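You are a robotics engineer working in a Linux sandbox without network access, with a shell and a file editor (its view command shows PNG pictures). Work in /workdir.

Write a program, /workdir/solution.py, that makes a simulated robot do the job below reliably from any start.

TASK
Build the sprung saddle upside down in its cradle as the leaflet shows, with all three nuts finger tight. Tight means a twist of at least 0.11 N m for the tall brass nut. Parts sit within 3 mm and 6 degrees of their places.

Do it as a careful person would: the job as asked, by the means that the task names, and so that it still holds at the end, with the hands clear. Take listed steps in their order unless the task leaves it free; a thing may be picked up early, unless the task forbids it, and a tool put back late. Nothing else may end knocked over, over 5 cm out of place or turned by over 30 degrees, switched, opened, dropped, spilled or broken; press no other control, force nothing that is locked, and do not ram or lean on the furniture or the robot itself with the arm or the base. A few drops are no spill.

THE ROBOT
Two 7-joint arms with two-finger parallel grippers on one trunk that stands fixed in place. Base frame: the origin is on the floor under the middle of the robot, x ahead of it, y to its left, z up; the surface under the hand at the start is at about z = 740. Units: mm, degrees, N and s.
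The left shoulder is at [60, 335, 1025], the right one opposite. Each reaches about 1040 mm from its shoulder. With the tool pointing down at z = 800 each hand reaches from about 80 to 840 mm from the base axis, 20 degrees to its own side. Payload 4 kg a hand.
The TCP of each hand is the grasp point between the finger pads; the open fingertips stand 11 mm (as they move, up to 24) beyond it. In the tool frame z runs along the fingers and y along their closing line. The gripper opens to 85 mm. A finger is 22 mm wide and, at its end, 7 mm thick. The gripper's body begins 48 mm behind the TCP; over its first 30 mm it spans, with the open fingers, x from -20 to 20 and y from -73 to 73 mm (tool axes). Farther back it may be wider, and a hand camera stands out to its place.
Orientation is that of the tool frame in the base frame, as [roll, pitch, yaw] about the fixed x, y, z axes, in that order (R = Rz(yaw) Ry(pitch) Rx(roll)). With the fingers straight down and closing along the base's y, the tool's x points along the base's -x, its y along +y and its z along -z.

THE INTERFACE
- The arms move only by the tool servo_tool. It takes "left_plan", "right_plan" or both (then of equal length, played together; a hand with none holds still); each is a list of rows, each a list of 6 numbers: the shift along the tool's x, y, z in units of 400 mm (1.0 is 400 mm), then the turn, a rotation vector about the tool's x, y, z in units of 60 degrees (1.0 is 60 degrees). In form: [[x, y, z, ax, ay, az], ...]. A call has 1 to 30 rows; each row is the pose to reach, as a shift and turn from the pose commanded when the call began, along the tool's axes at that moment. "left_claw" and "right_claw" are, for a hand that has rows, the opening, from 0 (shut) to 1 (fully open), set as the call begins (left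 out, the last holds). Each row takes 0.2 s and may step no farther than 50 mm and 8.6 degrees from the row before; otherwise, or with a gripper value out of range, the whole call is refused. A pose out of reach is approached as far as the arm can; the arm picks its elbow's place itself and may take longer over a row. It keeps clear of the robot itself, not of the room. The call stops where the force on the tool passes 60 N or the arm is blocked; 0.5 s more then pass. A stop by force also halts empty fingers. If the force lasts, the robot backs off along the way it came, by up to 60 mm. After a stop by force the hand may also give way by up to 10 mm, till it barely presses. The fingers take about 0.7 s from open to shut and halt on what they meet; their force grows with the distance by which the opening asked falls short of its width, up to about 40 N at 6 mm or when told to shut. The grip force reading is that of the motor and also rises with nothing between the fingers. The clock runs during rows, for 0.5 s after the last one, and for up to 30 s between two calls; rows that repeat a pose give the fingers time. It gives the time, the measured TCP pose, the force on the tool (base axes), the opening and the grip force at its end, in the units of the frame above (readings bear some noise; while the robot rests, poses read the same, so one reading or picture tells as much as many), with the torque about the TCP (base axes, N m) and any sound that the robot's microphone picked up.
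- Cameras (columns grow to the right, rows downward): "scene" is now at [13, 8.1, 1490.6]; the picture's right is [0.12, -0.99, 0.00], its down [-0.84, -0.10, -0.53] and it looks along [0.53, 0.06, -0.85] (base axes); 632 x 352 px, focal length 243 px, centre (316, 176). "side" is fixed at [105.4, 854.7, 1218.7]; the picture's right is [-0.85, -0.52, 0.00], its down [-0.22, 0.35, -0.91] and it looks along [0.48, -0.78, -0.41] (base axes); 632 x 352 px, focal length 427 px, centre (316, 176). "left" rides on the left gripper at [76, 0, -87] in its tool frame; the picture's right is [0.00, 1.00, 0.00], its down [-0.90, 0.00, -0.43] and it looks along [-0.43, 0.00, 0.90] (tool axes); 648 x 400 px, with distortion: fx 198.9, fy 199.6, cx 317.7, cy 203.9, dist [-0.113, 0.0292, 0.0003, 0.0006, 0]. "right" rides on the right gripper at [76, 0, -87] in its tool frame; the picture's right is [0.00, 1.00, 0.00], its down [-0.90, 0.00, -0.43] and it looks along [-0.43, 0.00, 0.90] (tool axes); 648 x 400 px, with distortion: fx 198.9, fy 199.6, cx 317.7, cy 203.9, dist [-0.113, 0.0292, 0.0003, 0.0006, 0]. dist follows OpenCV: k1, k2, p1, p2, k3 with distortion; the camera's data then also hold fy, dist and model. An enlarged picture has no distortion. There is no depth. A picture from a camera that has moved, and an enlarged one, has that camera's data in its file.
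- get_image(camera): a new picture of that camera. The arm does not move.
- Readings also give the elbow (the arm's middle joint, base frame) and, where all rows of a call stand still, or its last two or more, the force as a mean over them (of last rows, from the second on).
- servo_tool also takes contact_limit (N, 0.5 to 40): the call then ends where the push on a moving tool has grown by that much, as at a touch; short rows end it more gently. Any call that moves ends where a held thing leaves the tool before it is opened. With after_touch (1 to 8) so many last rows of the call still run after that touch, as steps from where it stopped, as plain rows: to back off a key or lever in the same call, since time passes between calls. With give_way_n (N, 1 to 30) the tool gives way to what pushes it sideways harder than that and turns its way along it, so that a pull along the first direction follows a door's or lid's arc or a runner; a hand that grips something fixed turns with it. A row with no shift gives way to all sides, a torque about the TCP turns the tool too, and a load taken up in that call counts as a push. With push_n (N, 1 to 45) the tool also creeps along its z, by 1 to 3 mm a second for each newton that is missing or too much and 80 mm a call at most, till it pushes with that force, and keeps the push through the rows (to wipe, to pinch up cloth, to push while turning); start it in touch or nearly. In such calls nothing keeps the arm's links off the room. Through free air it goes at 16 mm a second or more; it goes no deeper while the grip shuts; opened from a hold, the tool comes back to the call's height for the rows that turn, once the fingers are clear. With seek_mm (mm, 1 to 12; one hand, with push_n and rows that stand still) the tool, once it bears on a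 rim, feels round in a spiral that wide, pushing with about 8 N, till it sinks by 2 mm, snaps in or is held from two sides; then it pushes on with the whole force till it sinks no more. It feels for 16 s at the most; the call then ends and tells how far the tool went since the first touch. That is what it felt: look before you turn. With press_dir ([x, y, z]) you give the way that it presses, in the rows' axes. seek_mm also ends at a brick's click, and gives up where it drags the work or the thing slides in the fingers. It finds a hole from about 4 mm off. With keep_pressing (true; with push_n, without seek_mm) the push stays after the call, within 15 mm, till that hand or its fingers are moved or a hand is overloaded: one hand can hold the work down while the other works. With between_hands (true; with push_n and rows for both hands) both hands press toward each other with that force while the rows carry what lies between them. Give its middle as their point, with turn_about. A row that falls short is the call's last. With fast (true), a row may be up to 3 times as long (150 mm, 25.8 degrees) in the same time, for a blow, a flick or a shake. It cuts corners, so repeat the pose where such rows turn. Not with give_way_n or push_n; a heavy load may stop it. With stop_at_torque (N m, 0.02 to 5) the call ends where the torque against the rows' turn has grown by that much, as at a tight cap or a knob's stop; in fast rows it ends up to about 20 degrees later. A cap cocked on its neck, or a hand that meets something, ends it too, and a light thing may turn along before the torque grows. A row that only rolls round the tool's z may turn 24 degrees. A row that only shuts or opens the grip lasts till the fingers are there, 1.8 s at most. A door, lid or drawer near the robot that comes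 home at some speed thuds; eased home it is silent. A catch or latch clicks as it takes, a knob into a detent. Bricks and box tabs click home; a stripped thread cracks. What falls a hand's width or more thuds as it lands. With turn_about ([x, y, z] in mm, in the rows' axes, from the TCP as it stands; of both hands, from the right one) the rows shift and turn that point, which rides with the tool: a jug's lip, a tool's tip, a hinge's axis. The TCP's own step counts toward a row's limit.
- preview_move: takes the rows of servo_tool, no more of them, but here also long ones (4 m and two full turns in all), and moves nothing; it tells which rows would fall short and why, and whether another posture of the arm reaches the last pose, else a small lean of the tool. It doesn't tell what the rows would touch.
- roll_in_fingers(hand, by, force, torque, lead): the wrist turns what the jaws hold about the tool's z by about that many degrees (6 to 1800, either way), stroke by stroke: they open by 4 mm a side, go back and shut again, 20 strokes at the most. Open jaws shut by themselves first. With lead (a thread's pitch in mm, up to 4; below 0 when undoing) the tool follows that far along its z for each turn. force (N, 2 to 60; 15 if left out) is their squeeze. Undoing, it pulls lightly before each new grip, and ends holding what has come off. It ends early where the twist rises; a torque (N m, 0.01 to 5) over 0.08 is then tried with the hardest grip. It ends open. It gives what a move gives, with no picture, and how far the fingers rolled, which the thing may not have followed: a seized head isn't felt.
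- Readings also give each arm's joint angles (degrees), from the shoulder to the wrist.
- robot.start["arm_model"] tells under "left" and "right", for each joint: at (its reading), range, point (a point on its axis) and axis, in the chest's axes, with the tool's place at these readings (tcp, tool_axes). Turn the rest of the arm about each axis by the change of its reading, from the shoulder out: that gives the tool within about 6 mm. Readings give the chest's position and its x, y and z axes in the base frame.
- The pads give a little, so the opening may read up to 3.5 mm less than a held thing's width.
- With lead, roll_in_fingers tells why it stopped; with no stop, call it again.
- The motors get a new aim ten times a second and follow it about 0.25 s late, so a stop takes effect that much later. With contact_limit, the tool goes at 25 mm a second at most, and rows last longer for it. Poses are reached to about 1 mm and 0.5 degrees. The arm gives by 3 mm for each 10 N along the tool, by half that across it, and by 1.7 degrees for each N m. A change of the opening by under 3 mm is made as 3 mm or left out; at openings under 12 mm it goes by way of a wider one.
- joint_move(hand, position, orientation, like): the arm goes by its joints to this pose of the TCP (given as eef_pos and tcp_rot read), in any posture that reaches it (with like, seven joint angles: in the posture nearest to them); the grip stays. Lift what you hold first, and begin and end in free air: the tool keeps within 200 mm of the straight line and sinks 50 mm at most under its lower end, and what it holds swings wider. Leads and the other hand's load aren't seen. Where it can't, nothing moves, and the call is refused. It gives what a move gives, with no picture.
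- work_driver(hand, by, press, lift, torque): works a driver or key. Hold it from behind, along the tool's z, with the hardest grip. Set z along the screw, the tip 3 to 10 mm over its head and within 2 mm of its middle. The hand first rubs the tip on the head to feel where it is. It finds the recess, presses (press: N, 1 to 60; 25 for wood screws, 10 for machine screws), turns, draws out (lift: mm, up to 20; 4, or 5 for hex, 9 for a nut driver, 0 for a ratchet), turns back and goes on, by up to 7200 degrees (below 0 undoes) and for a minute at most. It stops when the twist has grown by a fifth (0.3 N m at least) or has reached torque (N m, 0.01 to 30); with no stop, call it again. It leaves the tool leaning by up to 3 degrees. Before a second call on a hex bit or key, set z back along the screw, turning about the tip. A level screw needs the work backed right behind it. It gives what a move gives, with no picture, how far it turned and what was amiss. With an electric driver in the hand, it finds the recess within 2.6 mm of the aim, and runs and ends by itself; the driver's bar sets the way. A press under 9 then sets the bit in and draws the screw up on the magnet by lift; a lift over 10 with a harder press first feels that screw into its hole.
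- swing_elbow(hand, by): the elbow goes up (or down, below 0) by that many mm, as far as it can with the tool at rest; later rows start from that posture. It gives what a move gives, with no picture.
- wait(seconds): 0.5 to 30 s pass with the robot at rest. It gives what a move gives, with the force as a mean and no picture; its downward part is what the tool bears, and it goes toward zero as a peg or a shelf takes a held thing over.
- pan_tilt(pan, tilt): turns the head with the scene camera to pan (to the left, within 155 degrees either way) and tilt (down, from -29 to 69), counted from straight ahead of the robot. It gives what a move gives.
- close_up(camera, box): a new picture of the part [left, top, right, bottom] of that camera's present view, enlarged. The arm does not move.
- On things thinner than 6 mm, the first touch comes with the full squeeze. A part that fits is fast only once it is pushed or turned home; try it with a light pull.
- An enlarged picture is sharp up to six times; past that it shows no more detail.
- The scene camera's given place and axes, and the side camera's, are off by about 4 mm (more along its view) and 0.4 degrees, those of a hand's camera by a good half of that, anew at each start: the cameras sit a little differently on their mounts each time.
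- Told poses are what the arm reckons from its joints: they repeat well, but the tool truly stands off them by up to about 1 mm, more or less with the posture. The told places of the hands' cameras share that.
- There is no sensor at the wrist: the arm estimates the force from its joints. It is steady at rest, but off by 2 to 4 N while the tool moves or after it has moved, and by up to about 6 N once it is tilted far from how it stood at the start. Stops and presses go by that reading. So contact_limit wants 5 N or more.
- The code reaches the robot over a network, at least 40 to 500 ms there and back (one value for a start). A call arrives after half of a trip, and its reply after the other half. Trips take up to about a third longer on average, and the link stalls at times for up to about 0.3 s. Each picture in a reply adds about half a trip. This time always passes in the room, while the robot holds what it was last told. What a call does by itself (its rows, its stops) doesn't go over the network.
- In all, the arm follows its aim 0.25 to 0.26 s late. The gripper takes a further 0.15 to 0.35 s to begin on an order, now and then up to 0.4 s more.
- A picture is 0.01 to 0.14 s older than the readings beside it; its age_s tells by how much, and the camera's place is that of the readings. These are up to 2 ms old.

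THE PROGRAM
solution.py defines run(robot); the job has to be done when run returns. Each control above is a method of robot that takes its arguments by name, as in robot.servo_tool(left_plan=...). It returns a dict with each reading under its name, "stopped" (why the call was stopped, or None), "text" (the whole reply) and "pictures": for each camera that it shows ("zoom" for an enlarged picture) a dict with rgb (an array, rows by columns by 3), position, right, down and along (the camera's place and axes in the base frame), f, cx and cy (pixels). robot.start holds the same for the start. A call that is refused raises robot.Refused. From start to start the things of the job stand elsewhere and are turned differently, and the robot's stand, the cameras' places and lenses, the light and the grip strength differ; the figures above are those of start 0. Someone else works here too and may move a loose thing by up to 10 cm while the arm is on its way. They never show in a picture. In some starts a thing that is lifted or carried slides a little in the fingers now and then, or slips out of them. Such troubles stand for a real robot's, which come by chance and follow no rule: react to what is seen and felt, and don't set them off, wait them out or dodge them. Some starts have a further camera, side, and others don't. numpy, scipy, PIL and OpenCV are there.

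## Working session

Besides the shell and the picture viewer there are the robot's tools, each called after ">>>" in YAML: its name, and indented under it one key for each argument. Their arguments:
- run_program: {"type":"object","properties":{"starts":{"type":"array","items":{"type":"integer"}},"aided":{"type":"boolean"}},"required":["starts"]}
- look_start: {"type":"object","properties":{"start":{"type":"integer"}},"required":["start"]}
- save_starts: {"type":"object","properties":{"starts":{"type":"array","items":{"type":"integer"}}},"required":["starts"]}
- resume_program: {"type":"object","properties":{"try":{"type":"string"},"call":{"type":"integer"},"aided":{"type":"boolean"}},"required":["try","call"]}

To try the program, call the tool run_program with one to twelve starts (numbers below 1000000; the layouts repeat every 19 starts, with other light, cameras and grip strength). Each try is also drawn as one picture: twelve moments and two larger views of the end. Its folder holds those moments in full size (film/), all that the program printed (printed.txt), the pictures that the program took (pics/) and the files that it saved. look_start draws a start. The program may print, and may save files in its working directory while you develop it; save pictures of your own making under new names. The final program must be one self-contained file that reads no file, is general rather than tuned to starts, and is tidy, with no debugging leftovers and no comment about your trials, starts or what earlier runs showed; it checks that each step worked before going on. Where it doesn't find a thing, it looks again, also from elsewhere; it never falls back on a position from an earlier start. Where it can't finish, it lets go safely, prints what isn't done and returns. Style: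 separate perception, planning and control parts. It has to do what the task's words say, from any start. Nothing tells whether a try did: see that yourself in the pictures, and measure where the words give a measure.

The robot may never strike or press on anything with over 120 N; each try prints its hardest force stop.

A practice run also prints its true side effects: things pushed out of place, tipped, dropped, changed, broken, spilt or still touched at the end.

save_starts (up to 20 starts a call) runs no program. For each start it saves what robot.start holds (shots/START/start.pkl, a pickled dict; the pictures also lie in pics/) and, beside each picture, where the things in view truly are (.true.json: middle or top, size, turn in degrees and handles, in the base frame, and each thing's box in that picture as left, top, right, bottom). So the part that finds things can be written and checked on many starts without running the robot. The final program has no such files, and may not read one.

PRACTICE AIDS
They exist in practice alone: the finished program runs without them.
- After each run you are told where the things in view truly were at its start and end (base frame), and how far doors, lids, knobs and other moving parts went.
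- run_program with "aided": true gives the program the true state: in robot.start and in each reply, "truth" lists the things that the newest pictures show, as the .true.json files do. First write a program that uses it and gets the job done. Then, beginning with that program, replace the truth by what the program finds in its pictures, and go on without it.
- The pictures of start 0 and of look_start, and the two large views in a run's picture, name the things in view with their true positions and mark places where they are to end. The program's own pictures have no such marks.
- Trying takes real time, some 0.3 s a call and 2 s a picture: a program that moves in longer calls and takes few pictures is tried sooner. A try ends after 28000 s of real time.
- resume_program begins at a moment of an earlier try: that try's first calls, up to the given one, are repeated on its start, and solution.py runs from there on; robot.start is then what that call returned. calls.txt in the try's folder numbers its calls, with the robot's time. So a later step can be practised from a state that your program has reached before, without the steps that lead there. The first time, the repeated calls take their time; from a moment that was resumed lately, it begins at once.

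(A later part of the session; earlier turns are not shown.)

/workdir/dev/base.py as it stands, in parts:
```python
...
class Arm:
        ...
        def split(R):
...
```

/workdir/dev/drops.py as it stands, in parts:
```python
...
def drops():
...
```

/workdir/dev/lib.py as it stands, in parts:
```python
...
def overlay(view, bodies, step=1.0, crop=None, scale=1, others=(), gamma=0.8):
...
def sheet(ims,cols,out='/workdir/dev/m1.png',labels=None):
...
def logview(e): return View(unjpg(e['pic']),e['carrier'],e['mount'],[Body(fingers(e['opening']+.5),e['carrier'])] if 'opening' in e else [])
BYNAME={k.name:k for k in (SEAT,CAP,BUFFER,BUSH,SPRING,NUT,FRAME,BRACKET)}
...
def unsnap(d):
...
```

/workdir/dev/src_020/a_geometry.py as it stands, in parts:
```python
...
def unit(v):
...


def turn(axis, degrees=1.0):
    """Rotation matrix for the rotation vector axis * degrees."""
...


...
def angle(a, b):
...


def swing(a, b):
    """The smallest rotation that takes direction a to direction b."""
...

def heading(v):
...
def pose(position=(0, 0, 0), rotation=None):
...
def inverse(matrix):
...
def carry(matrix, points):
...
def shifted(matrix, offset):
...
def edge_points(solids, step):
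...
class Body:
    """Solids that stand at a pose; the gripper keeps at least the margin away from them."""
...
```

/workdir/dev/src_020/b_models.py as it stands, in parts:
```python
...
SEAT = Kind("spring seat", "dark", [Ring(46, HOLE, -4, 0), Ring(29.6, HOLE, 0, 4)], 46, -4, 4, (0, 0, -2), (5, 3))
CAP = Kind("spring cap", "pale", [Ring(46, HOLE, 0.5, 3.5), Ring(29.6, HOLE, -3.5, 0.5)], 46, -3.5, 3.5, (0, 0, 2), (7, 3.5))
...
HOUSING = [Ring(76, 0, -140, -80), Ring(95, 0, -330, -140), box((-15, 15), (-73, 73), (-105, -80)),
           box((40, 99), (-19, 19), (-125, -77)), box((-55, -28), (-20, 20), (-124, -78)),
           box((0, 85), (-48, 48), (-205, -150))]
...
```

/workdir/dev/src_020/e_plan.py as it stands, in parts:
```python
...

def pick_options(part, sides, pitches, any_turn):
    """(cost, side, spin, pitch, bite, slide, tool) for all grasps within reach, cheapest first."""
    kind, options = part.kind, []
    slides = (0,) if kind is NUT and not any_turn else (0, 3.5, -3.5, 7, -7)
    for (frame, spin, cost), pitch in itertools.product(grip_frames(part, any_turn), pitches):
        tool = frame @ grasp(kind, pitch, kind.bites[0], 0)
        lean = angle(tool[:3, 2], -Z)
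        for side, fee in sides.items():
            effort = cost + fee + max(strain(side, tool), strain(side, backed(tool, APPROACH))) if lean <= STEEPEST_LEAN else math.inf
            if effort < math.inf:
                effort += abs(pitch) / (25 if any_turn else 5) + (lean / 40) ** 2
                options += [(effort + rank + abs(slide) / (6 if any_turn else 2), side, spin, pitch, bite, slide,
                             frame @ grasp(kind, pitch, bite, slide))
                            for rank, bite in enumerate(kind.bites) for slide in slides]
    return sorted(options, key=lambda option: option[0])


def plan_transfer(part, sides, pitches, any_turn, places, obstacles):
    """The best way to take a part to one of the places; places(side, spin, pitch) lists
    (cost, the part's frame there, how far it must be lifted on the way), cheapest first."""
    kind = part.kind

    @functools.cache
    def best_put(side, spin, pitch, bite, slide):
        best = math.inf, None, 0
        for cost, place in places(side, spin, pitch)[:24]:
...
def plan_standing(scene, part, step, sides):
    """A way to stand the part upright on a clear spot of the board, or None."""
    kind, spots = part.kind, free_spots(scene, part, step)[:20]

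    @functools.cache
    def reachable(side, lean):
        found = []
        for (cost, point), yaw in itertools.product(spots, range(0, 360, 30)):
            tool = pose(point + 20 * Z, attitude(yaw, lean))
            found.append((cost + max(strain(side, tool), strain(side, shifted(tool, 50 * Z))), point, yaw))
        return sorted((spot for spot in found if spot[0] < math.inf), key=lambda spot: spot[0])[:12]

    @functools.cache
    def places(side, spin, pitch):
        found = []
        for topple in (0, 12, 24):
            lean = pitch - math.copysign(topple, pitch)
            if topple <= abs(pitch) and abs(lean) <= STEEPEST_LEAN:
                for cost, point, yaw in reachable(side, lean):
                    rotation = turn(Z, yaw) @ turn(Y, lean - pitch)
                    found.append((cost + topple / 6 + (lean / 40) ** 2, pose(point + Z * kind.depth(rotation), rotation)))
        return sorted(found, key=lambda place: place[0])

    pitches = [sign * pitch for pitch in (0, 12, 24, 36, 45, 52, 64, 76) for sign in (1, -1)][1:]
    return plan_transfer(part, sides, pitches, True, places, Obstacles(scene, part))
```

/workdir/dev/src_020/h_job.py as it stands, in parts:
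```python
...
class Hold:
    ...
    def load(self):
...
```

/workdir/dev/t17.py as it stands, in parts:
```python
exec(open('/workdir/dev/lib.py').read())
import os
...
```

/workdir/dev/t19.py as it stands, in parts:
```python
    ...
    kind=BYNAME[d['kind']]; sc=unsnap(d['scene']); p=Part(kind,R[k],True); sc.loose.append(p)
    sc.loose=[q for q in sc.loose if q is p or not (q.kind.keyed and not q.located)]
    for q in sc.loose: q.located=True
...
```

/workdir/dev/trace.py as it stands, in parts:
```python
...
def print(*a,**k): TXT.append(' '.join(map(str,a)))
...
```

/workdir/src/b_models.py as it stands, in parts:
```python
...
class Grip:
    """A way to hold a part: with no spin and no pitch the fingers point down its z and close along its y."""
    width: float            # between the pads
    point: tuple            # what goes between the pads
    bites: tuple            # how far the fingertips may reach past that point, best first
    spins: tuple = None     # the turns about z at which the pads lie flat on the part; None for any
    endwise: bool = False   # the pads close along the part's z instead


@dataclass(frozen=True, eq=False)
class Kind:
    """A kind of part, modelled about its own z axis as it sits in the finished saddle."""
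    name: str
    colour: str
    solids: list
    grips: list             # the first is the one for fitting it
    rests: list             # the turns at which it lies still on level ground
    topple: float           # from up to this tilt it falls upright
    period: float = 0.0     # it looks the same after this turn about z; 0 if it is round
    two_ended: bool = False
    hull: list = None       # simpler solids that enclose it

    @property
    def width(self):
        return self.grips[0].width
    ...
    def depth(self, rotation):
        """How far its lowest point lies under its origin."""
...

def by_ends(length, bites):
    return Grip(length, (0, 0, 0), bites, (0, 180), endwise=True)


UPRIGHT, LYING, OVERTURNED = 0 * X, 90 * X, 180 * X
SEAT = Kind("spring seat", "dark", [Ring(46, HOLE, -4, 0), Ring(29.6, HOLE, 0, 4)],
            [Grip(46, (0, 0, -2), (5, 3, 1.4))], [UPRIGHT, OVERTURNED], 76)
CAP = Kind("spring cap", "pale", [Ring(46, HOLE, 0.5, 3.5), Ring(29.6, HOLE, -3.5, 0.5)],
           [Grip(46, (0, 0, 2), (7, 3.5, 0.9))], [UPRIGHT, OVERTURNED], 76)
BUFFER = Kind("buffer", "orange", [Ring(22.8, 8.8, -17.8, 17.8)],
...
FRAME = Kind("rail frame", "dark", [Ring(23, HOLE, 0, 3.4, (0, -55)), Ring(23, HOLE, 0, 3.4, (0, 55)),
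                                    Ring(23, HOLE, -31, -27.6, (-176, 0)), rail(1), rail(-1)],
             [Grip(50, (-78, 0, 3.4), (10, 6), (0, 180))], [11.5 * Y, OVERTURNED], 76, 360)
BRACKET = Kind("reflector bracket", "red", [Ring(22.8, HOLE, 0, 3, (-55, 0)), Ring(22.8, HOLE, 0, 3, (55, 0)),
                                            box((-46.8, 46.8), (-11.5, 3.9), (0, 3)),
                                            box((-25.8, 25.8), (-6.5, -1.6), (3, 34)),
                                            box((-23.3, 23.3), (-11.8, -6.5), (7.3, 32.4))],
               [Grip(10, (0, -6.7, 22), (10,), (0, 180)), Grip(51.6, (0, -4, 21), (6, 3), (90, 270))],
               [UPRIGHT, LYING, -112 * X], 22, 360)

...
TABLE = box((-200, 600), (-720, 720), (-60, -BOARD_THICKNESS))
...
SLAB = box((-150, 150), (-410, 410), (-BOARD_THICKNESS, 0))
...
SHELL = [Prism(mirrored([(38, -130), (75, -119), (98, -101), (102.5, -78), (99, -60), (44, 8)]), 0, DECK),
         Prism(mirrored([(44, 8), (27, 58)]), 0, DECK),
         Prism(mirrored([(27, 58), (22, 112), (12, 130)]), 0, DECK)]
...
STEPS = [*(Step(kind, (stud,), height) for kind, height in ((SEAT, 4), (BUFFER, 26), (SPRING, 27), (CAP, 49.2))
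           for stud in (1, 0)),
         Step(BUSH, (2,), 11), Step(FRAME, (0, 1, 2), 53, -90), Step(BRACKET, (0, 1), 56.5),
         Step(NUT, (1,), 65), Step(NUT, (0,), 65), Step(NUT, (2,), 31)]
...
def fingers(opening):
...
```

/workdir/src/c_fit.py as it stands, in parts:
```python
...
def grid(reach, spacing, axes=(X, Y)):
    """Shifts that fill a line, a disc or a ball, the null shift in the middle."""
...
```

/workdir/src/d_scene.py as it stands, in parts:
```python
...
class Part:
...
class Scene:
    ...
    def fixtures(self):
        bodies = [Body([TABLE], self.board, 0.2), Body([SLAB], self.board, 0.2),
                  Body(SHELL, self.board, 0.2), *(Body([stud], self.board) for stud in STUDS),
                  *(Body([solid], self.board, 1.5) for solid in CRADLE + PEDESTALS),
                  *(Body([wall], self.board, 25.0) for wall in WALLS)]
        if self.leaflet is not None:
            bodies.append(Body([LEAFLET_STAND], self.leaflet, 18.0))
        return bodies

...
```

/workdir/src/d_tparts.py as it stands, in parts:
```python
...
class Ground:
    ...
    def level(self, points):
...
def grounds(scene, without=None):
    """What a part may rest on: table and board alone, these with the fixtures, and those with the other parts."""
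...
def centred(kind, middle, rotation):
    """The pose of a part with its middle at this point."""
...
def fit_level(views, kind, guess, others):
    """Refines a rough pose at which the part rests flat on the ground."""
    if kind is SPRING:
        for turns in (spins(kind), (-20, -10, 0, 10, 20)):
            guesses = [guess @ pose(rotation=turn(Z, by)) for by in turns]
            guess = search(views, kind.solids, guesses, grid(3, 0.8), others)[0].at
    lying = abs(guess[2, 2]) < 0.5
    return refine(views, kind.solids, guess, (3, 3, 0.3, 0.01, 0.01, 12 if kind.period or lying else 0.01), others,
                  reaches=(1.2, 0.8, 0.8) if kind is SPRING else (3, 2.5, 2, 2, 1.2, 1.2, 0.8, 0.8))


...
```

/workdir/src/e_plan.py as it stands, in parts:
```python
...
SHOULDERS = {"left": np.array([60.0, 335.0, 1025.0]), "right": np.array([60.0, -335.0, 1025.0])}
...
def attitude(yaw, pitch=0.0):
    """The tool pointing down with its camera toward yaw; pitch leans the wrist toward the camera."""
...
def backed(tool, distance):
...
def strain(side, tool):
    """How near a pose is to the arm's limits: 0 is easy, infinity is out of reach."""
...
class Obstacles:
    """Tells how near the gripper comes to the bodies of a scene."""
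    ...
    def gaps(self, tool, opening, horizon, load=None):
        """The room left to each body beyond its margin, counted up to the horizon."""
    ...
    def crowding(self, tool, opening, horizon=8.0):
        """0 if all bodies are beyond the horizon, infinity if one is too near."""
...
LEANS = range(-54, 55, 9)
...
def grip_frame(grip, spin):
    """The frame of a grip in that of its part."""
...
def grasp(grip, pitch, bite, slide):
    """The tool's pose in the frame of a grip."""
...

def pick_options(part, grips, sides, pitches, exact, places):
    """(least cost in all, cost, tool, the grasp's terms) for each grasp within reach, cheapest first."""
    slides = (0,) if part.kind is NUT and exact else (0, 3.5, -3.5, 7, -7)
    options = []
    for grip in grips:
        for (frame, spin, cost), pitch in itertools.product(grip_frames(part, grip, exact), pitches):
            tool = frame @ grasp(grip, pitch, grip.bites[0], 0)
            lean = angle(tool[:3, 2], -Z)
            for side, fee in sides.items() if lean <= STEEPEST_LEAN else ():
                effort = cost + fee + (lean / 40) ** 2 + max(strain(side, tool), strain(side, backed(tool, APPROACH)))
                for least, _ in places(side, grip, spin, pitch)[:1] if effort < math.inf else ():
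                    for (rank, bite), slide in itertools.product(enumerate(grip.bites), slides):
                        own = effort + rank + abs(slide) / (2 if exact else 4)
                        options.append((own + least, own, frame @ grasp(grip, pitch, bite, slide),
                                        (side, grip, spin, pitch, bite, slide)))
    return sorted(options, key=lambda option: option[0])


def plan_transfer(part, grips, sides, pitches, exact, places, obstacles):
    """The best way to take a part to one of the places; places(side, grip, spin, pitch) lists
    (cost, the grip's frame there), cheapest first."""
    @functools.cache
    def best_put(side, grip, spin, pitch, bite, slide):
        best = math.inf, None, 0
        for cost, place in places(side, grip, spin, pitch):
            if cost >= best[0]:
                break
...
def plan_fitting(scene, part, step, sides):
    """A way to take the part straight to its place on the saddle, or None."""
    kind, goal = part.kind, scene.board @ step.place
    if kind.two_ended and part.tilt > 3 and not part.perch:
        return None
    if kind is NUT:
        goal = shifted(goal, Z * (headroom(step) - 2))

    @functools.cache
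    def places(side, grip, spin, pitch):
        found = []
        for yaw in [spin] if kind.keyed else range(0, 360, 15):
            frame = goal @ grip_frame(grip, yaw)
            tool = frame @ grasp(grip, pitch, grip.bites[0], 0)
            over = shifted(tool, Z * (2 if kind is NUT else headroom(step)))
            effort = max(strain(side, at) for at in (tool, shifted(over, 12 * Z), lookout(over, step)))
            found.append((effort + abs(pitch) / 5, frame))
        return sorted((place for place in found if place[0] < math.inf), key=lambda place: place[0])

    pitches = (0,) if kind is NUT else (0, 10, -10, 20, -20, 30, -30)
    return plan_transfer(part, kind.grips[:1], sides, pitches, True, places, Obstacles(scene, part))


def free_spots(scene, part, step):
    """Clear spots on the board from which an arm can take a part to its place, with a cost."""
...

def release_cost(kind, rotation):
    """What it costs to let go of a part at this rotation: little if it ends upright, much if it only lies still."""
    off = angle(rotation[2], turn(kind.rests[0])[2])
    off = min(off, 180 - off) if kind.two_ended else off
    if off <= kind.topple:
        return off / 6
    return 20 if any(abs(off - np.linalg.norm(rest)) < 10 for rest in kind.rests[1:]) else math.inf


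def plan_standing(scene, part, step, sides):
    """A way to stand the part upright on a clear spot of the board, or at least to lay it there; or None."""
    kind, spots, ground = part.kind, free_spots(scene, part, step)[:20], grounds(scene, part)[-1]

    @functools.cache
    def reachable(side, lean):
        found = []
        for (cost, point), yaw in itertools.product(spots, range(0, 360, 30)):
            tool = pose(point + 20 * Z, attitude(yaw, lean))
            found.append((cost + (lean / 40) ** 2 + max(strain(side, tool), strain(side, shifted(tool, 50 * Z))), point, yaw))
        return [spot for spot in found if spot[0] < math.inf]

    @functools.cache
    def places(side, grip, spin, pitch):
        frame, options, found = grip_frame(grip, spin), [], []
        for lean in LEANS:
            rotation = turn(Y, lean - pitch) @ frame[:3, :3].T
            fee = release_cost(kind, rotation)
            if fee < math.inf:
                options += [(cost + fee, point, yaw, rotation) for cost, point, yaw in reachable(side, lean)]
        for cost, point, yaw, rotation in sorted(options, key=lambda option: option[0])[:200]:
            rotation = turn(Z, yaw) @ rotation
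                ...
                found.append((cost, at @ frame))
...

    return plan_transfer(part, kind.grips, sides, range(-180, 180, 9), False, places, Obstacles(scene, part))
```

```bash
cd /workdir/dev; cat > t20.py <<'E'
argv=__import__('sys').argv; __name__='x'
exec(open('/workdir/dev/drops.py').read())
D=drops(); R={**pickle.load(open('/workdir/dev/res_seat.pkl','rb')),**pickle.load(open('/workdir/dev/res_frame.pkl','rb'))}
ims=[];lab=[]
for k in map(int,argv[1:]):
    d=D[k]; kind=BYNAME[d['kind']]; sc=unsnap(d['scene']); v=logview(d['near'][1])
    ims.append(overlay(v,[Body(kind.solids,R[k])],step=4,crop=(d['t']['centre'],max(75,kind.radius+30)),scale=320)); lab.append(f"{k} {kind.name} t{d['t']['tilt']}")
    c=carry(R[k],kind.middle)
    print(k,[(q.kind.name[-5:],carry(inverse(sc.board),q.middle).round().tolist()) for q in sc.loose+sc.fitted if np.linalg.norm(q.middle-c)<70+q.kind.radius])
sheet(ims,5,labels=lab)
E
python3 t20.py 3 7 8 9 13 26 27 30 36 37 39 41 44 20 35
```

```text
3 []
7 [(' seat', [36.0, -178.0, 10.0])]
8 [(' seat', [36.0, -178.0, 10.0])]
9 [(' seat', [36.0, -178.0, 10.0]), (' seat', [-50.0, -207.0, 4.0]), ('g cap', [51.0, -200.0, 10.0])]
13 [('g cap', [55.0, -100.0, 42.0])]
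26 [(' seat', [85.0, -78.0, 44.0]), (' seat', [-25.0, -78.0, 44.0]), ('uffer', [85.0, -78.0, 66.0]), ('uffer', [-25.0, -78.0, 66.0]), ('pring', [85.0, -78.0, 67.0]), ('pring', [-25.0, -78.0, 67.0]), ('g cap', [85.0, -78.0, 89.0]), ('g cap', [-25.0, -78.0, 89.0])]
27 [('acket', [25.0, -68.0, 52.0])]
30 [('frame', [-25.0, 245.0, 32.0])]
36 [('frame', [-25.0, 245.0, 32.0])]
37 []
39 [(' seat', [30.0, -210.0, 15.0])]
41 [('nut', [71.0, -160.0, 6.0]), (' seat', [30.0, -210.0, 15.0]), (' seat', [-46.0, -170.0, 3.0]), ('g cap', [42.0, -178.0, 8.0])]
44 [(' seat', [85.0, -78.0, 44.0]), (' seat', [-25.0, -78.0, 44.0]), ('uffer', [85.0, -78.0, 66.0]), ('uffer', [-25.0, -78.0, 66.0]), ('pring', [85.0, -78.0, 67.0]), ('pring', [-25.0, -78.0, 67.0]), ('g cap', [85.0, -78.0, 89.0]), ('g cap', [-25.0, -78.0, 89.0]), ('frame', [30.0, 10.0, 80.0])]
20 [('frame', [38.0, 77.0, 38.0])]
35 [('g cap', [-5.0, -167.0, 5.0])]
```

View /workdir/dev/m1.png

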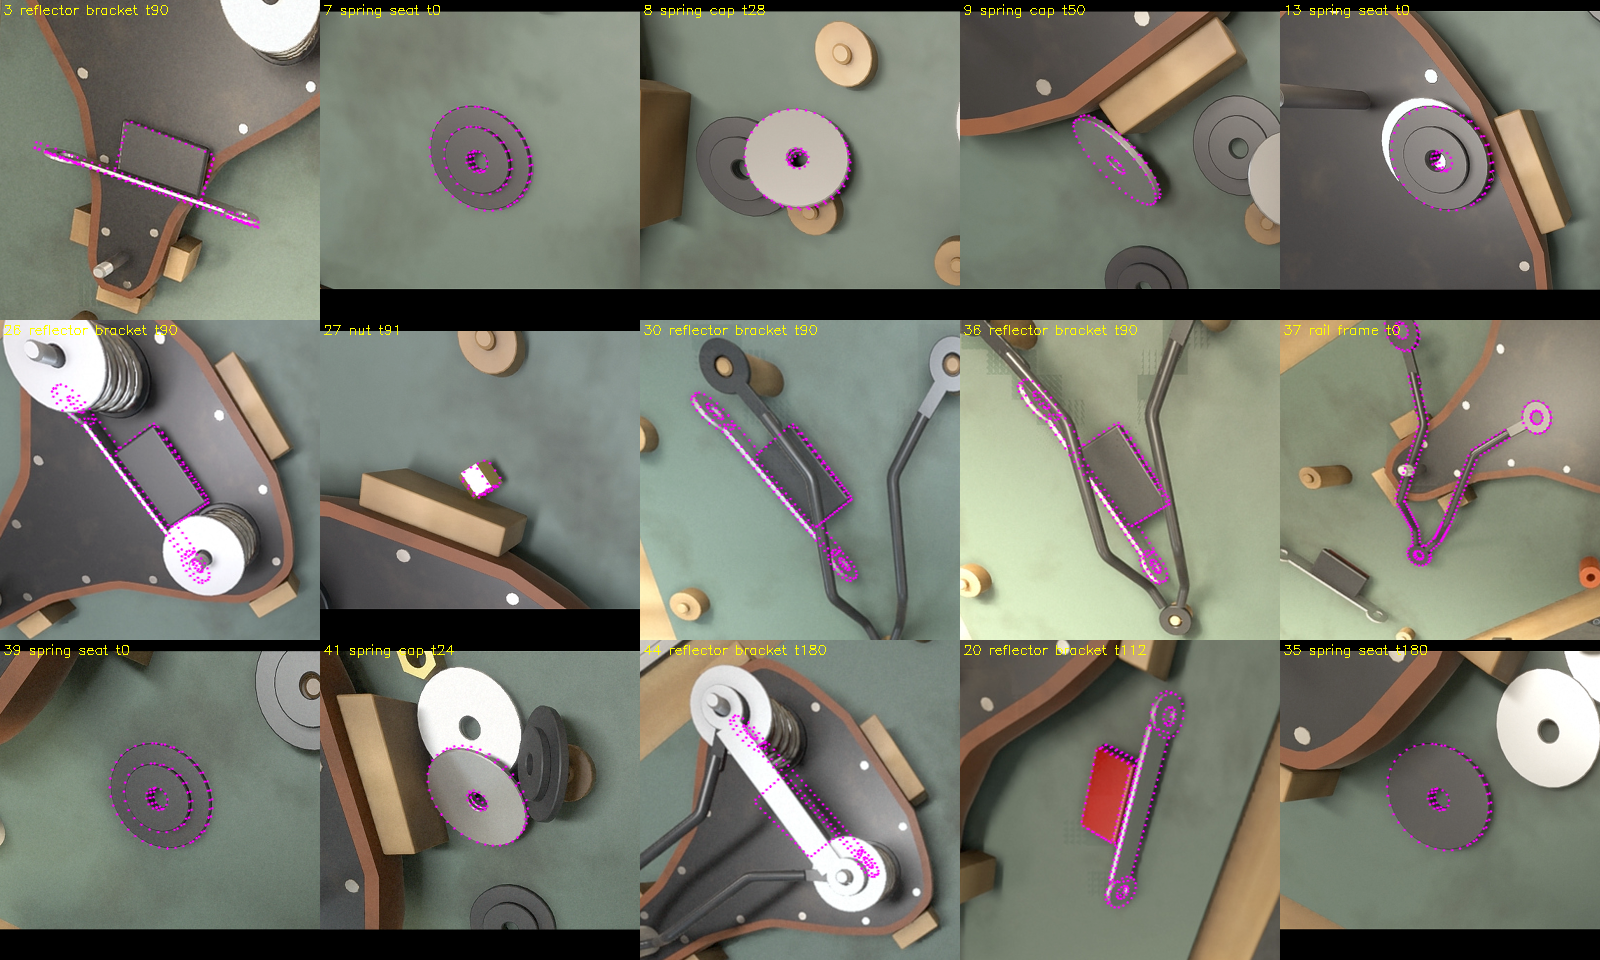

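```bash
cd /workdir; python3 - <<'E'
def sub(p,a,b):
    s=open(p).read(); assert a in s,(p,a); open(p,'w').write(s.replace(a,b))
p='src/b_models.py'
sub(p,'''    endwise: bool = False   # the pads close along the part's z instead
''','''    endwise: bool = False   # the pads close along the part's z instead
    spare: bool = False     # good only for moving the part to a clear spot
''')
sub(p,"    grips: list             # the first is the one for fitting it\n","    grips: list             # best first\n")
sub(p,'''def by_ends(length, bites):
    return Grip(length, (0, 0, 0), bites, (0, 180), endwise=True)''','''def by_ends(length, bites, point=(0, 0, 0)):
    return Grip(length, point, bites, (0, 180), endwise=True, spare=True)''')
sub(p,"(5, 3, 1.4))]","(5, 3, 2))]")
sub(p,"(7, 3.5, 0.9))]","(7, 3.5, 1.5))]")
sub(p,"[Grip(50, (-78, 0, 3.4), (10, 6), (0, 180))], [11.5 * Y","[Grip(50, (x, 0, 3.4), (10, 6), (0, 180)) for x in (-78, -60, -102)], [11.5 * Y")
sub(p,'''               [Grip(10, (0, -6.7, 22), (10,), (0, 180)), Grip(51.6, (0, -4, 21), (6, 3), (90, 270))],
               [UPRIGHT, LYING, -112 * X], 22, 360)''','''               [Grip(10, (0, -6.7, 22), (10,), (0, 180)), Grip(51.6, (0, -4, 21), (6, 3), (90, 270), spare=True),
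                by_ends(34, (5, 2.5), (0, -4, 17)), Grip(15.4, (0, -3.8, 1.5), (4,), (0, 180), spare=True)],
               [UPRIGHT, LYING, -112 * X, OVERTURNED], 22, 360)''')
p='src/d_scene.py'
sub(p,'''Body([TABLE], self.board, 0.2), Body([SLAB], self.board, 0.2),
                  Body(SHELL, self.board, 0.2)''','''Body([TABLE], self.board, -0.3), Body([SLAB], self.board, -0.3),
                  Body(SHELL, self.board, -0.3)''')
p='src/d_tparts.py'
sub(p,"(3, 3, 0.3, 0.01, 0.01, 12 if kind.period or lying","(3, 3, 0.01, 0.01, 0.01, 12 if kind.period or lying")
p='src/e_plan.py'
sub(p,"    return plan_transfer(part, kind.grips[:1], sides, pitches, True, places, Obstacles(scene, part))","    return plan_transfer(part, sides, pitches, True, places, Obstacles(scene, part))")
sub(p,"    return plan_transfer(part, kind.grips, sides, range","    return plan_transfer(part, sides, range")
sub(p,"def plan_transfer(part, grips, sides,","def plan_transfer(part, sides,")
sub(p,"pick_options(part, grips, sides,","pick_options(part, sides,")
sub(p,'''    for grip in grips:
        for (frame''','''    for choice, grip in enumerate(grip for grip in part.kind.grips if not (exact and grip.spare)):
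        for (frame''')
sub(p,"effort = cost + fee + (lean / 40) ** 2 + max(","effort = choice + cost + fee + (lean / 40) ** 2 + max(")
E
cd dev; python3 - <<'E'
s=open('t19.py').read()
s=s.replace("sc.loose=[q for q in sc.loose if q is p or not (q.kind.keyed and not q.located)]","sc.loose=[q for q in sc.loose if q is p or q.kind.two_ended or q.located and not (kind is BRACKET and q.kind is FRAME)]\n    if not kind.keyed and p.tilt in (0,180) or p.tilt<1 or p.tilt>179: p.at=shifted(p.at,-Z*grounds(sc,p)[2].gaps(kind,p.at,np.zeros((1,3)))[0])")
open('t19.py','w').write(s)
E
(python3 t19.py 3 7 8 9 13 26 27 > o1.txt &  python3 t19.py 30 36 37 39 41 20 35 23 11 > o2.txt; wait); cat o1.txt o2.txt
```

```text
3 bracket t109 [14. 23. 50.] | 0s None | 3s left g1 c26.0 lean 27/18 -> t117 drop 0 out [0. 0.]
7 ng seat t0 [ -50. -207.    4.] | 1s right g0 c7.4 lean 0/0 -> t0 drop 2 out [0. 0.]
8 ing cap t28 [  51. -200.    9.] | 0s right g0 c2.9 lean 28/0 -> t0 drop 0 out [0. 0.]
9 ing cap t50 [ -13. -150.   16.] | 0s None | 4s None
13 ng seat t180 [  50. -104.   44.] | 0s None | 3s right g0 c23.5 lean 0/9 -> t171 drop 0 out [0. 0.]
26 bracket t87 [ 26. -68.  52.] | 0s None | 3s right g2 c24.5 lean 3/9 -> t90 drop 0 out [0. 0.]
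27 nut t90 [  23. -155.    7.] | 0s None | 7s None
11 bracket t90 [ -4. 200.  11.] | 0s None | 2s right g1 c18.2 lean 45/45 -> t0 drop 4 out [0. 0.]
20 bracket t113 [-81.  10.   5.] | 0s None | 4s left g1 c24.3 lean 4/0 -> t117 drop 0 out [0. 0.]
23 bracket t90 [ -3. 218.  11.] | 0s None | 3s left g2 c23.8 lean 0/9 -> t90 drop 0 out [0. 0.]
30 bracket t90 [  9. 287.  11.] | 0s None | 2s left g2 c24.1 lean 1/9 -> t90 drop 0 out [0. 0.]
35 ng seat t180 [ -57. -139.    4.] | 0s None | 4s right g0 c24.2 lean 9/0 -> t171 drop 0 out [0. 0.]
36 bracket t86 [-19. 259.  12.] | 0s None | 4s right g1 c8.6 lean 41/45 -> t0 drop 0 out [0. 0.]
37 l frame t0 [15. 93. 28.] | 1s None | 4s None
39 ng seat t0 [ -45. -170.    4.] | 1s right g0 c7.4 lean 0/0 -> t0 drop 2 out [0. 0.]
41 ing cap t22 [  21. -168.    8.] | 2s left g0 c9.3 lean 22/0 -> t0 drop 0 out [0. 0.]
```

```bash
cd /workdir; sed -i 's/Grip(50, (x, 0, 3.4), (10, 6), (0, 180))/Grip(50, (x, 0, 3.4), (10, 6, 3), (0, 180))/' src/b_models.py; cd dev; cat > t21.py <<'E'
# chain of plans from random rests on the board
argv=__import__('sys').argv; __name__='x'
exec(open('/workdir/dev/drops.py').read())
D=drops(); rng=np.random.default_rng(int(argv[1]))
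for name,rest in [(a.split(':')[0],int(a.split(':')[1])) for a in argv[2:]]:
    kind=[k for n,k in BYNAME.items() if n.endswith(name)][0]
    for rep in range(4):
        d=D[rng.integers(len(D))]; sc=unsnap(d['scene']); step=[s for s in STEPS if s.kind is kind][-1]; i=STEPS.index(step)
        sc.fitted=[Part(s.kind,sc.board@s.place,True) for s in STEPS[:i]]
        sc.loose=[q for q in sc.loose if (q.kind.two_ended or q.located) and any(s.kind is q.kind for s in STEPS[i+1:])]
        g=grounds(sc); R=turn(Z,rng.uniform(0,360))@turn(kind.rests[rest])
        while True:
            at=centred(kind,carry(sc.board,(rng.uniform(-170,170),rng.uniform(-430,430),30)),R); at=shifted(at,-Z*g[0].gaps(kind,at,np.zeros((1,3)))[0])
            if g[2].gaps(kind,at,grid(3,3)).min()>-.5 and all(np.linalg.norm(q.middle-carry(at,kind.middle))>45 for q in sc.loose): break
        p=Part(kind,at,True); sc.loose.append(p); line=f"{name} t{p.tilt:.0f} {carry(inverse(sc.board),p.middle).round()}"
        for stage in range(4):
            t=time.time(); pl=plan_fitting(sc,p,step,dict(left=0,right=0))
            if pl: line+=f" | fit {pl.side[0]} c{pl.cost:.1f}"; break
            pl=plan_standing(sc,p,step,dict(left=0,right=0))
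            if not pl: line+=' | NONE'; break
            p.at=pl.put@inverse(pl.pick)@p.at; tilt=p.tilt
            line+=f" | {time.time()-t:.0f}s {pl.side[0]} g{kind.grips.index(pl.grip)} c{pl.cost:.1f} {angle(pl.pick[:3,2],-Z):.0f}/{angle(pl.put[:3,2],-Z):.0f} t{tilt:.0f} d{pl.drop}"
            R=p.at[:3,:3]
            if kind.two_ended and R[2,2]<0: R=R@turn(X,180)
            if release_cost(kind,R)<20: R=swing(R@turn(kind.rests[0])[2],Z)@R
            elif kind.keyed: R=min((swing(R@turn(r)[2],Z) for r in kind.rests),key=lambda Q:-np.trace(Q))@R
            else: R=swing(R[:,2],-Z if tilt>150 else unit(R[:,2]*(1,1,0)))@R
            at=centred(kind,p.middle,R); p.at=shifted(at,-Z*g[0].gaps(kind,at,np.zeros((1,3)))[0])
        print(line,flush=True)
E
python3 t19.py 37; (python3 t21.py 1 seat:1 cap:1 nut:1 bush:1 > o1.txt &  python3 t21.py 2 bracket:1 bracket:2 bracket:3 frame:0 buffer:1 spring:1 > o2.txt; wait); cat o1.txt o2.txt
```

```text
37 l frame t0 [15. 93. 28.] | 0s left g0 c3.4 lean 0/0 -> t0 drop 0 out [0. 0.]
seat t180 [-121.  386.    4.] | 2s l g0 c23.4 0/9 t171 d0 | 3s l g0 c23.1 0/9 t171 d0 | 3s l g0 c23.1 0/9 t171 d0 | 3s l g0 c23.1 0/9 t171 d0
seat t180 [-26. 282.   4.] | 3s l g0 c23.2 0/9 t171 d0 | 2s l g0 c23.1 0/9 t171 d0 | 2s l g0 c23.1 0/9 t171 d0 | 3s l g0 c23.1 0/9 t171 d0
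seat t180 [-161.  218.    4.] | 3s l g0 c23.4 9/0 t171 d0 | 3s l g0 c23.1 0/9 t171 d0 | 3s l g0 c23.1 0/9 t171 d0 | 3s l g0 c23.1 0/9 t171 d0
seat t180 [-124.  -83.    4.] | 3s r g0 c26.4 9/0 t171 d0 | 3s r g0 c26.2 18/9 t171 d0 | 3s r g0 c26.2 18/9 t171 d0 | 3s r g0 c26.2 18/9 t171 d0
cap t180 [157. 193.   4.] | 4s l g0 c25.5 0/9 t171 d0 | 5s l g0 c25.4 0/9 t171 d0 | 5s l g0 c25.4 0/9 t171 d0 | 5s l g0 c25.4 0/9 t171 d0
cap t180 [ -76. -292.    3.] | 4s r g0 c25.3 0/9 t171 d0 | 4s r g0 c25.2 0/9 t171 d0 | 4s r g0 c25.2 0/9 t171 d0 | 4s r g0 c25.2 0/9 t171 d0
cap t180 [-131.  106.    3.] | NONE
cap t180 [-157.   25.    3.] | 5s l g0 c25.2 0/9 t171 d0 | 5s l g0 c25.1 0/9 t171 d0 | 5s l g0 c25.1 0/9 t171 d0 | 5s l g0 c25.1 0/9 t171 d0
nut t90 [116.   8.   8.] | 10s l g0 c20.6 23/54 t162 d6 | fit l c3.0
nut t90 [  86. -303.    8.] | 17s r g0 c15.1 54/36 t180 d6 | fit l c3.3
nut t90 [ 103. -265.    8.] | 8s r g1 c26.4 9/0 t90 d0 | 29s r g0 c13.8 27/45 t18 d4 | fit l c3.0
nut t90 [121. 311.   8.] | 10s l g0 c13.1 18/54 t18 d4 | fit l c3.0
bush t90 [ 114. -188.   11.] | 13s r g0 c10.7 27/45 t18 d0 | fit l c1.9
bush t90 [ 47. 262.  11.] | NONE
bush t90 [ -6. 339.  11.] | 6s l g0 c9.1 36/54 t0 d0 | fit l c1.9
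bush t90 [  30. -409.   11.] | 12s r g0 c9.5 45/36 t171 d0 | fit l c1.9
bracket t90 [-106. -383.   12.] | 2s r g1 c10.0 45/45 t0 d0 | fit r c0.8
bracket t90 [-119.  -58.   11.] | 5s r g1 c24.7 0/0 t90 d0 | 5s l g1 c9.6 27/54 t9 d0 | fit r c0.9
bracket t90 [-106. -132.   11.] | 5s l g1 c11.4 18/54 t18 d0 | fit r c0.9
bracket t90 [133. 237.  12.] | 4s l g1 c9.8 27/54 t9 d0 | fit l c0.8
bracket t112 [-134. -340.    5.] | 3s l g1 c12.2 40/54 t18 d0 | fit r c2.5
bracket t112 [131. 155.   5.] | 3s l g1 c23.8 4/9 t99 d0 | 3s l g1 c23.7 4/9 t99 d0 | 3s l g1 c23.7 4/9 t99 d0 | 3s l g1 c23.7 4/9 t99 d0
bracket t112 [ 32. 311.   5.] | 2s l g1 c12.9 40/54 t18 d0 | fit l c2.7
bracket t112 [133.  98.   5.] | 4s l g1 c24.0 4/9 t99 d0 | 3s l g1 c23.3 4/9 t99 d0 | 3s l g1 c23.3 4/9 t99 d0 | 3s l g1 c23.3 4/9 t99 d0
bracket t180 [   8. -244.   17.] | 3s r g1 c22.7 9/0 t171 d0 | 4s r g1 c22.3 0/0 t180 d0 | 3s r g1 c22.3 0/0 t180 d0 | 3s r g1 c22.3 0/0 t180 d0
bracket t180 [-157.  174.   17.] | 3s l g1 c22.5 9/0 t171 d0 | 4s l g1 c22.3 0/0 t180 d0 | 4s l g1 c22.3 0/0 t180 d0 | 4s l g1 c22.3 0/0 t180 d0
bracket t180 [161.  79.  17.] | 3s l g3 c24.8 0/0 t180 d0 | 3s l g1 c22.6 9/0 t171 d0 | 3s l g1 c22.4 0/0 t180 d0 | 3s l g1 c22.4 0/0 t180 d0
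bracket t180 [ -32. -261.   17.] | 4s r g1 c22.6 0/0 t180 d0 | 4s r g1 c22.5 0/0 t180 d0 | 4s r g1 c22.5 0/0 t180 d0 | 4s r g1 c22.5 0/0 t180 d0
frame t12 [-163.  286.    8.] | fit l c1.1
frame t12 [149. 215.   4.] | fit l c3.2
frame t12 [  2. 400.   8.] | fit l c2.5
frame t12 [145. 245.   8.] | fit l c1.1
buffer t90 [-167.  282.   11.] | 5s l g0 c7.9 36/54 t0 d0 | fit r c1.0
buffer t90 [-150.  414.   11.] | 3s l g0 c6.9 45/45 t0 d0 | fit r c1.0
buffer t90 [-153.  -95.   11.] | 8s l g0 c10.6 27/54 t9 d0 | fit r c1.7
buffer t90 [-120. -249.   11.] | 8s l g0 c7.5 36/54 t0 d0 | fit r c1.0
spring t90 [139. 397.  21.] | 2s l g0 c7.1 18/54 t162 d0 | fit l c0.7
spring t90 [-99.  54.  21.] | 6s r g0 c6.5 36/54 t0 d0 | fit r c0.7
spring t90 [-107.  -37.   21.] | 5s r g0 c7.4 18/54 t18 d0 | fit r c0.7
spring t90 [137. 316.  21.] | 2s l g0 c6.7 18/54 t18 d0 | fit l c0.7
```

```bash
cd /workdir/dev; cat > t22.py <<'E'
exec(open('/workdir/dev/lib.py').read())
for kind,h in ((SEAT,6),(CAP,1.5)):
  g=kind.grips[0]
  for lean in (54,-54,45,-45,36,-36):
    out=[]
    for bite in g.bites[1:]:
      for slide in (7,-7,10,-10):
        T=pose((0,0,h))@grasp(g,lean,bite,slide)
        f=carry(T,edge_points(fingers(g.width),3))[:,2].min(); hs=[carry(T,edge_points([s],3))[:,2].min().round() for s in HOUSING]
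        if slide*lean<0 or 1: out.append((round(float(f),1),bite,slide,min(hs)))
    print(kind.name,lean,sorted(out)[::-1][:3])
E
python3 t22.py
```

```text
spring seat 54 [(4.0, 2, 10, np.float64(-9.0)), (3.4, 3, 10, np.float64(-10.0)), (1.6, 2, 7, np.float64(-12.0))]
spring seat -54 [(4.0, 2, -10, np.float64(27.0)), (3.4, 3, -10, np.float64(27.0)), (1.6, 2, -7, np.float64(25.0))]
spring seat 45 [(3.9, 2, 10, np.float64(12.0)), (3.2, 3, 10, np.float64(11.0)), (1.8, 2, 7, np.float64(9.0))]
spring seat -45 [(3.9, 2, -10, np.float64(43.0)), (3.2, 3, -10, np.float64(43.0)), (1.8, 2, -7, np.float64(41.0))]
spring seat 36 [(3.8, 2, 10, np.float64(32.0)), (3.0, 3, 10, np.float64(31.0)), (2.0, 2, 7, np.float64(30.0))]
spring seat -36 [(3.8, 2, -10, np.float64(59.0)), (3.0, 3, -10, np.float64(58.0)), (2.0, 2, -7, np.float64(57.0))]
spring cap 54 [(-0.2, 1.5, 10, np.float64(-13.0)), (-1.4, 3.5, 10, np.float64(-14.0)), (-2.6, 1.5, 7, np.float64(-16.0))]
spring cap -54 [(-0.2, 1.5, -10, np.float64(23.0)), (-1.4, 3.5, -10, np.float64(22.0)), (-2.6, 1.5, -7, np.float64(20.0))]
spring cap 45 [(-0.3, 1.5, 10, np.float64(7.0)), (-1.7, 3.5, 10, np.float64(6.0)), (-2.4, 1.5, 7, np.float64(5.0))]
spring cap -45 [(-0.3, 1.5, -10, np.float64(39.0)), (-1.7, 3.5, -10, np.float64(38.0)), (-2.4, 1.5, -7, np.float64(37.0))]
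spring cap 36 [(-0.3, 1.5, 10, np.float64(28.0)), (-1.9, 3.5, 10, np.float64(26.0)), (-2.1, 1.5, 7, np.float64(26.0))]
spring cap -36 [(-0.3, 1.5, -10, np.float64(55.0)), (-1.9, 3.5, -10, np.float64(53.0)), (-2.1, 1.5, -7, np.float64(53.0))]
```

```bash
cd /workdir; python3 - <<'E'
def sub(p,a,b):
    s=open(p).read(); assert a in s,(p,a); open(p,'w').write(s.replace(a,b))
p='src/e_plan.py'
sub(p,"(0, 3.5, -3.5, 7, -7)","(0, 3.5, -3.5, 7, -7, 10, -10)[:5 if exact else 7]")
sub(p,"own = effort + rank + abs(slide) / (2 if exact else 4)","own = effort + rank + (slide / 4.5) ** 2")
a=open(p).read(); a=a[:a.index('def release_cost(')]+'''def off_upright(kind, rotation):
    """By how many degrees a part at this rotation is tilted from the way that it stands."""
    off = angle(rotation[2], turn(kind.rests[0])[2])
    return min(off, 180 - off) if kind.two_ended else off


def release_cost(kind, off):
    """What it costs to let go of a part so far from upright: little if it falls upright, much if it only lies still."""
    if off <= kind.topple:
        return off / 6
    return 30 + off / 10 if any(abs(off - np.linalg.norm(rest)) < 10 for rest in kind.rests[1:]) else math.inf


def plan_standing(scene, part, step, sides):
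    """A way to stand the part upright on a clear spot of the board, or at least to lay it there; or None."""
    kind, spots = part.kind, free_spots(scene, part, step)[:20]
    obstacles, ground = Obstacles(scene, part), grounds(scene, part)[-1]

    @functools.cache
    def reachable(side, lean):
        found = []
        for (spot, (cost, point)), yaw in itertools.product(enumerate(spots), range(0, 360, 30)):
            tool = pose(point + 20 * Z, attitude(yaw, lean))
            found.append((cost + (lean / 40) ** 2 + max(strain(side, tool), strain(side, shifted(tool, 50 * Z))), spot, yaw))
        return [option for option in found if option[0] < math.inf]

    @functools.cache
    def open_toward(spot, yaw):
        """Whether a hand can come in low to this spot from this direction."""
        tool = pose(spots[spot][1] + 20 * Z, attitude(yaw + 180, -50))
        return min(strain(side, backed(tool, 30)) for side in SHOULDERS) < 3 and obstacles.crowding(tool, 60) < math.inf

    @functools.cache
    def places(side, grip, spin, pitch):
        frame, options, found = grip_frame(grip, spin), [], []
        for lean in LEANS:
            rotation = turn(Y, lean - pitch) @ frame[:3, :3].T
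            off = off_upright(kind, rotation)
            fee = release_cost(kind, off)
            options += [(cost + fee, spot, yaw, rotation, off) for cost, spot, yaw in reachable(side, lean) if fee < math.inf]
        for cost, spot, yaw, rotation, off in sorted(options, key=lambda option: option[0])[:300]:
            point, rotation = spots[spot][1], turn(Z, yaw) @ rotation
            if off <= kind.topple or open_toward(spot, round(heading(rotation[:, 2]))):
                at = pose(point - rotation @ grip.point * (1, 1, 0) + Z * kind.depth(rotation), rotation)
                if ground.level(carry(at, 1.1 * kind.rim)).max() < point[2] + 1:
                    found.append((cost, at @ frame))
            if len(found) == 40:
                break
        return found

    return plan_transfer(part, sides, range(-180, 180, 9), False, places, obstacles)
'''
open(p,'w').write(a)
E
cd dev; sed -i 's/if release_cost(kind,R)<20/if off_upright(kind,R)<=kind.topple/' t21.py; (python3 t21.py 1 seat:1 cap:1 > o1.txt &  python3 -m cProfile -o prof.out t21.py 2 bracket:2 bracket:3 nut:1 > o2.txt; wait); cat o1.txt o2.txt; python3 -c "
import pstats; pstats.Stats('prof.out').sort_stats('cumtime').print_stats(22)" | cut -c1-150 | tail -26
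```

```text
seat t180 [-121.  386.    4.] | 3s l g0 c25.0 54/54 t72 d0 | fit l c7.4
seat t180 [-26. 282.   4.] | 4s r g0 c25.5 54/54 t72 d0 | fit r c7.5
seat t180 [-161.  218.    4.] | 5s l g0 c31.0 54/54 t72 d0 | fit l c7.4
seat t180 [-124.  -83.    4.] | NONE
cap t180 [157. 193.   4.] | 4s r g0 c29.2 54/54 t72 d0 | fit r c3.1
cap t180 [ -76. -292.    3.] | NONE
cap t180 [-131.  106.    3.] | 4s r g0 c30.6 54/54 t72 d0 | fit r c3.7
cap t180 [-157.   25.    3.] | NONE
bracket t112 [-106. -383.    5.] | NONE
bracket t112 [-119.  -58.    5.] | NONE
bracket t112 [-106. -132.    5.] | NONE
bracket t112 [133. 237.   5.] | 11s l g1 c14.7 40/54 t18 d0 | fit l c2.3
bracket t180 [-134. -340.   17.] | NONE
bracket t180 [131. 155.  17.] | NONE
bracket t180 [ 32. 311.  17.] | NONE
bracket t180 [133.  98.  17.] | NONE
nut t90 [   8. -244.    8.] | 30s r g0 c12.2 36/36 t162 d2 | fit r c2.9
nut t90 [-15. 342.   8.] | 12s l g0 c12.4 36/36 t18 d2 | fit l c3.0
nut t90 [-103. -282.    8.] | 25s l g0 c13.0 36/36 t18 d2 | fit l c3.2
nut t90 [  35. -333.    8.] | 20s r g0 c12.4 27/45 t18 d0 | fit r c3.2

   ncalls  tottime  percall  cumtime  percall filename:lineno(function)
    395/1    0.014    0.000  132.920  132.920 {built-in method builtins.exec}
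        1    0.017    0.017  132.920  132.920 t21.py:1(<module>)
       12    0.002    0.000  130.977   10.915 /workdir/src/e_plan.py:373(plan_standing)
       25    0.016    0.001  126.070    5.043 /workdir/src/e_plan.py:275(plan_transfer)
    36274    0.145    0.000   72.290    0.002 /workdir/src/e_plan.py:120(crowding)
    36274   13.988    0.000   72.008    0.002 /workdir/src/e_plan.py:103(gaps)
      234    0.195    0.001   69.111    0.295 /workdir/src/e_plan.py:278(best_put)
       25    0.086    0.003   53.026    2.121 /workdir/src/e_plan.py:257(pick_options)
      583    0.727    0.001   50.006    0.086 /workdir/src/e_plan.py:392(places)
   165666    0.642    0.000   48.077    0.000 /workdir/src/e_plan.py:47(strain)
   165666    2.147    0.000   46.802    0.000 /workdir/src/e_plan.py:34(posture)
      299    0.458    0.002   44.112    0.148 /workdir/src/e_plan.py:378(reachable)
   296940    1.043    0.000   39.644    0.000 /workdir/src/a_geometry.py:250(distance)
  2950935   34.357    0.000   34.357    0.000 {method 'reduce' of 'numpy.ufunc' objects}
   650997    5.834    0.000   22.979    0.000 /workdir/src/a_geometry.py:166(distance)
   696827    0.297    0.000   18.156    0.000 {method 'max' of 'numpy.ndarray' objects}
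   331332    1.203    0.000   14.864    0.000 /workdir/src/e_plan.py:30(signed_angle)
   552006    0.270    0.000   12.228    0.000 {method 'all' of 'numpy.ndarray' objects}
```

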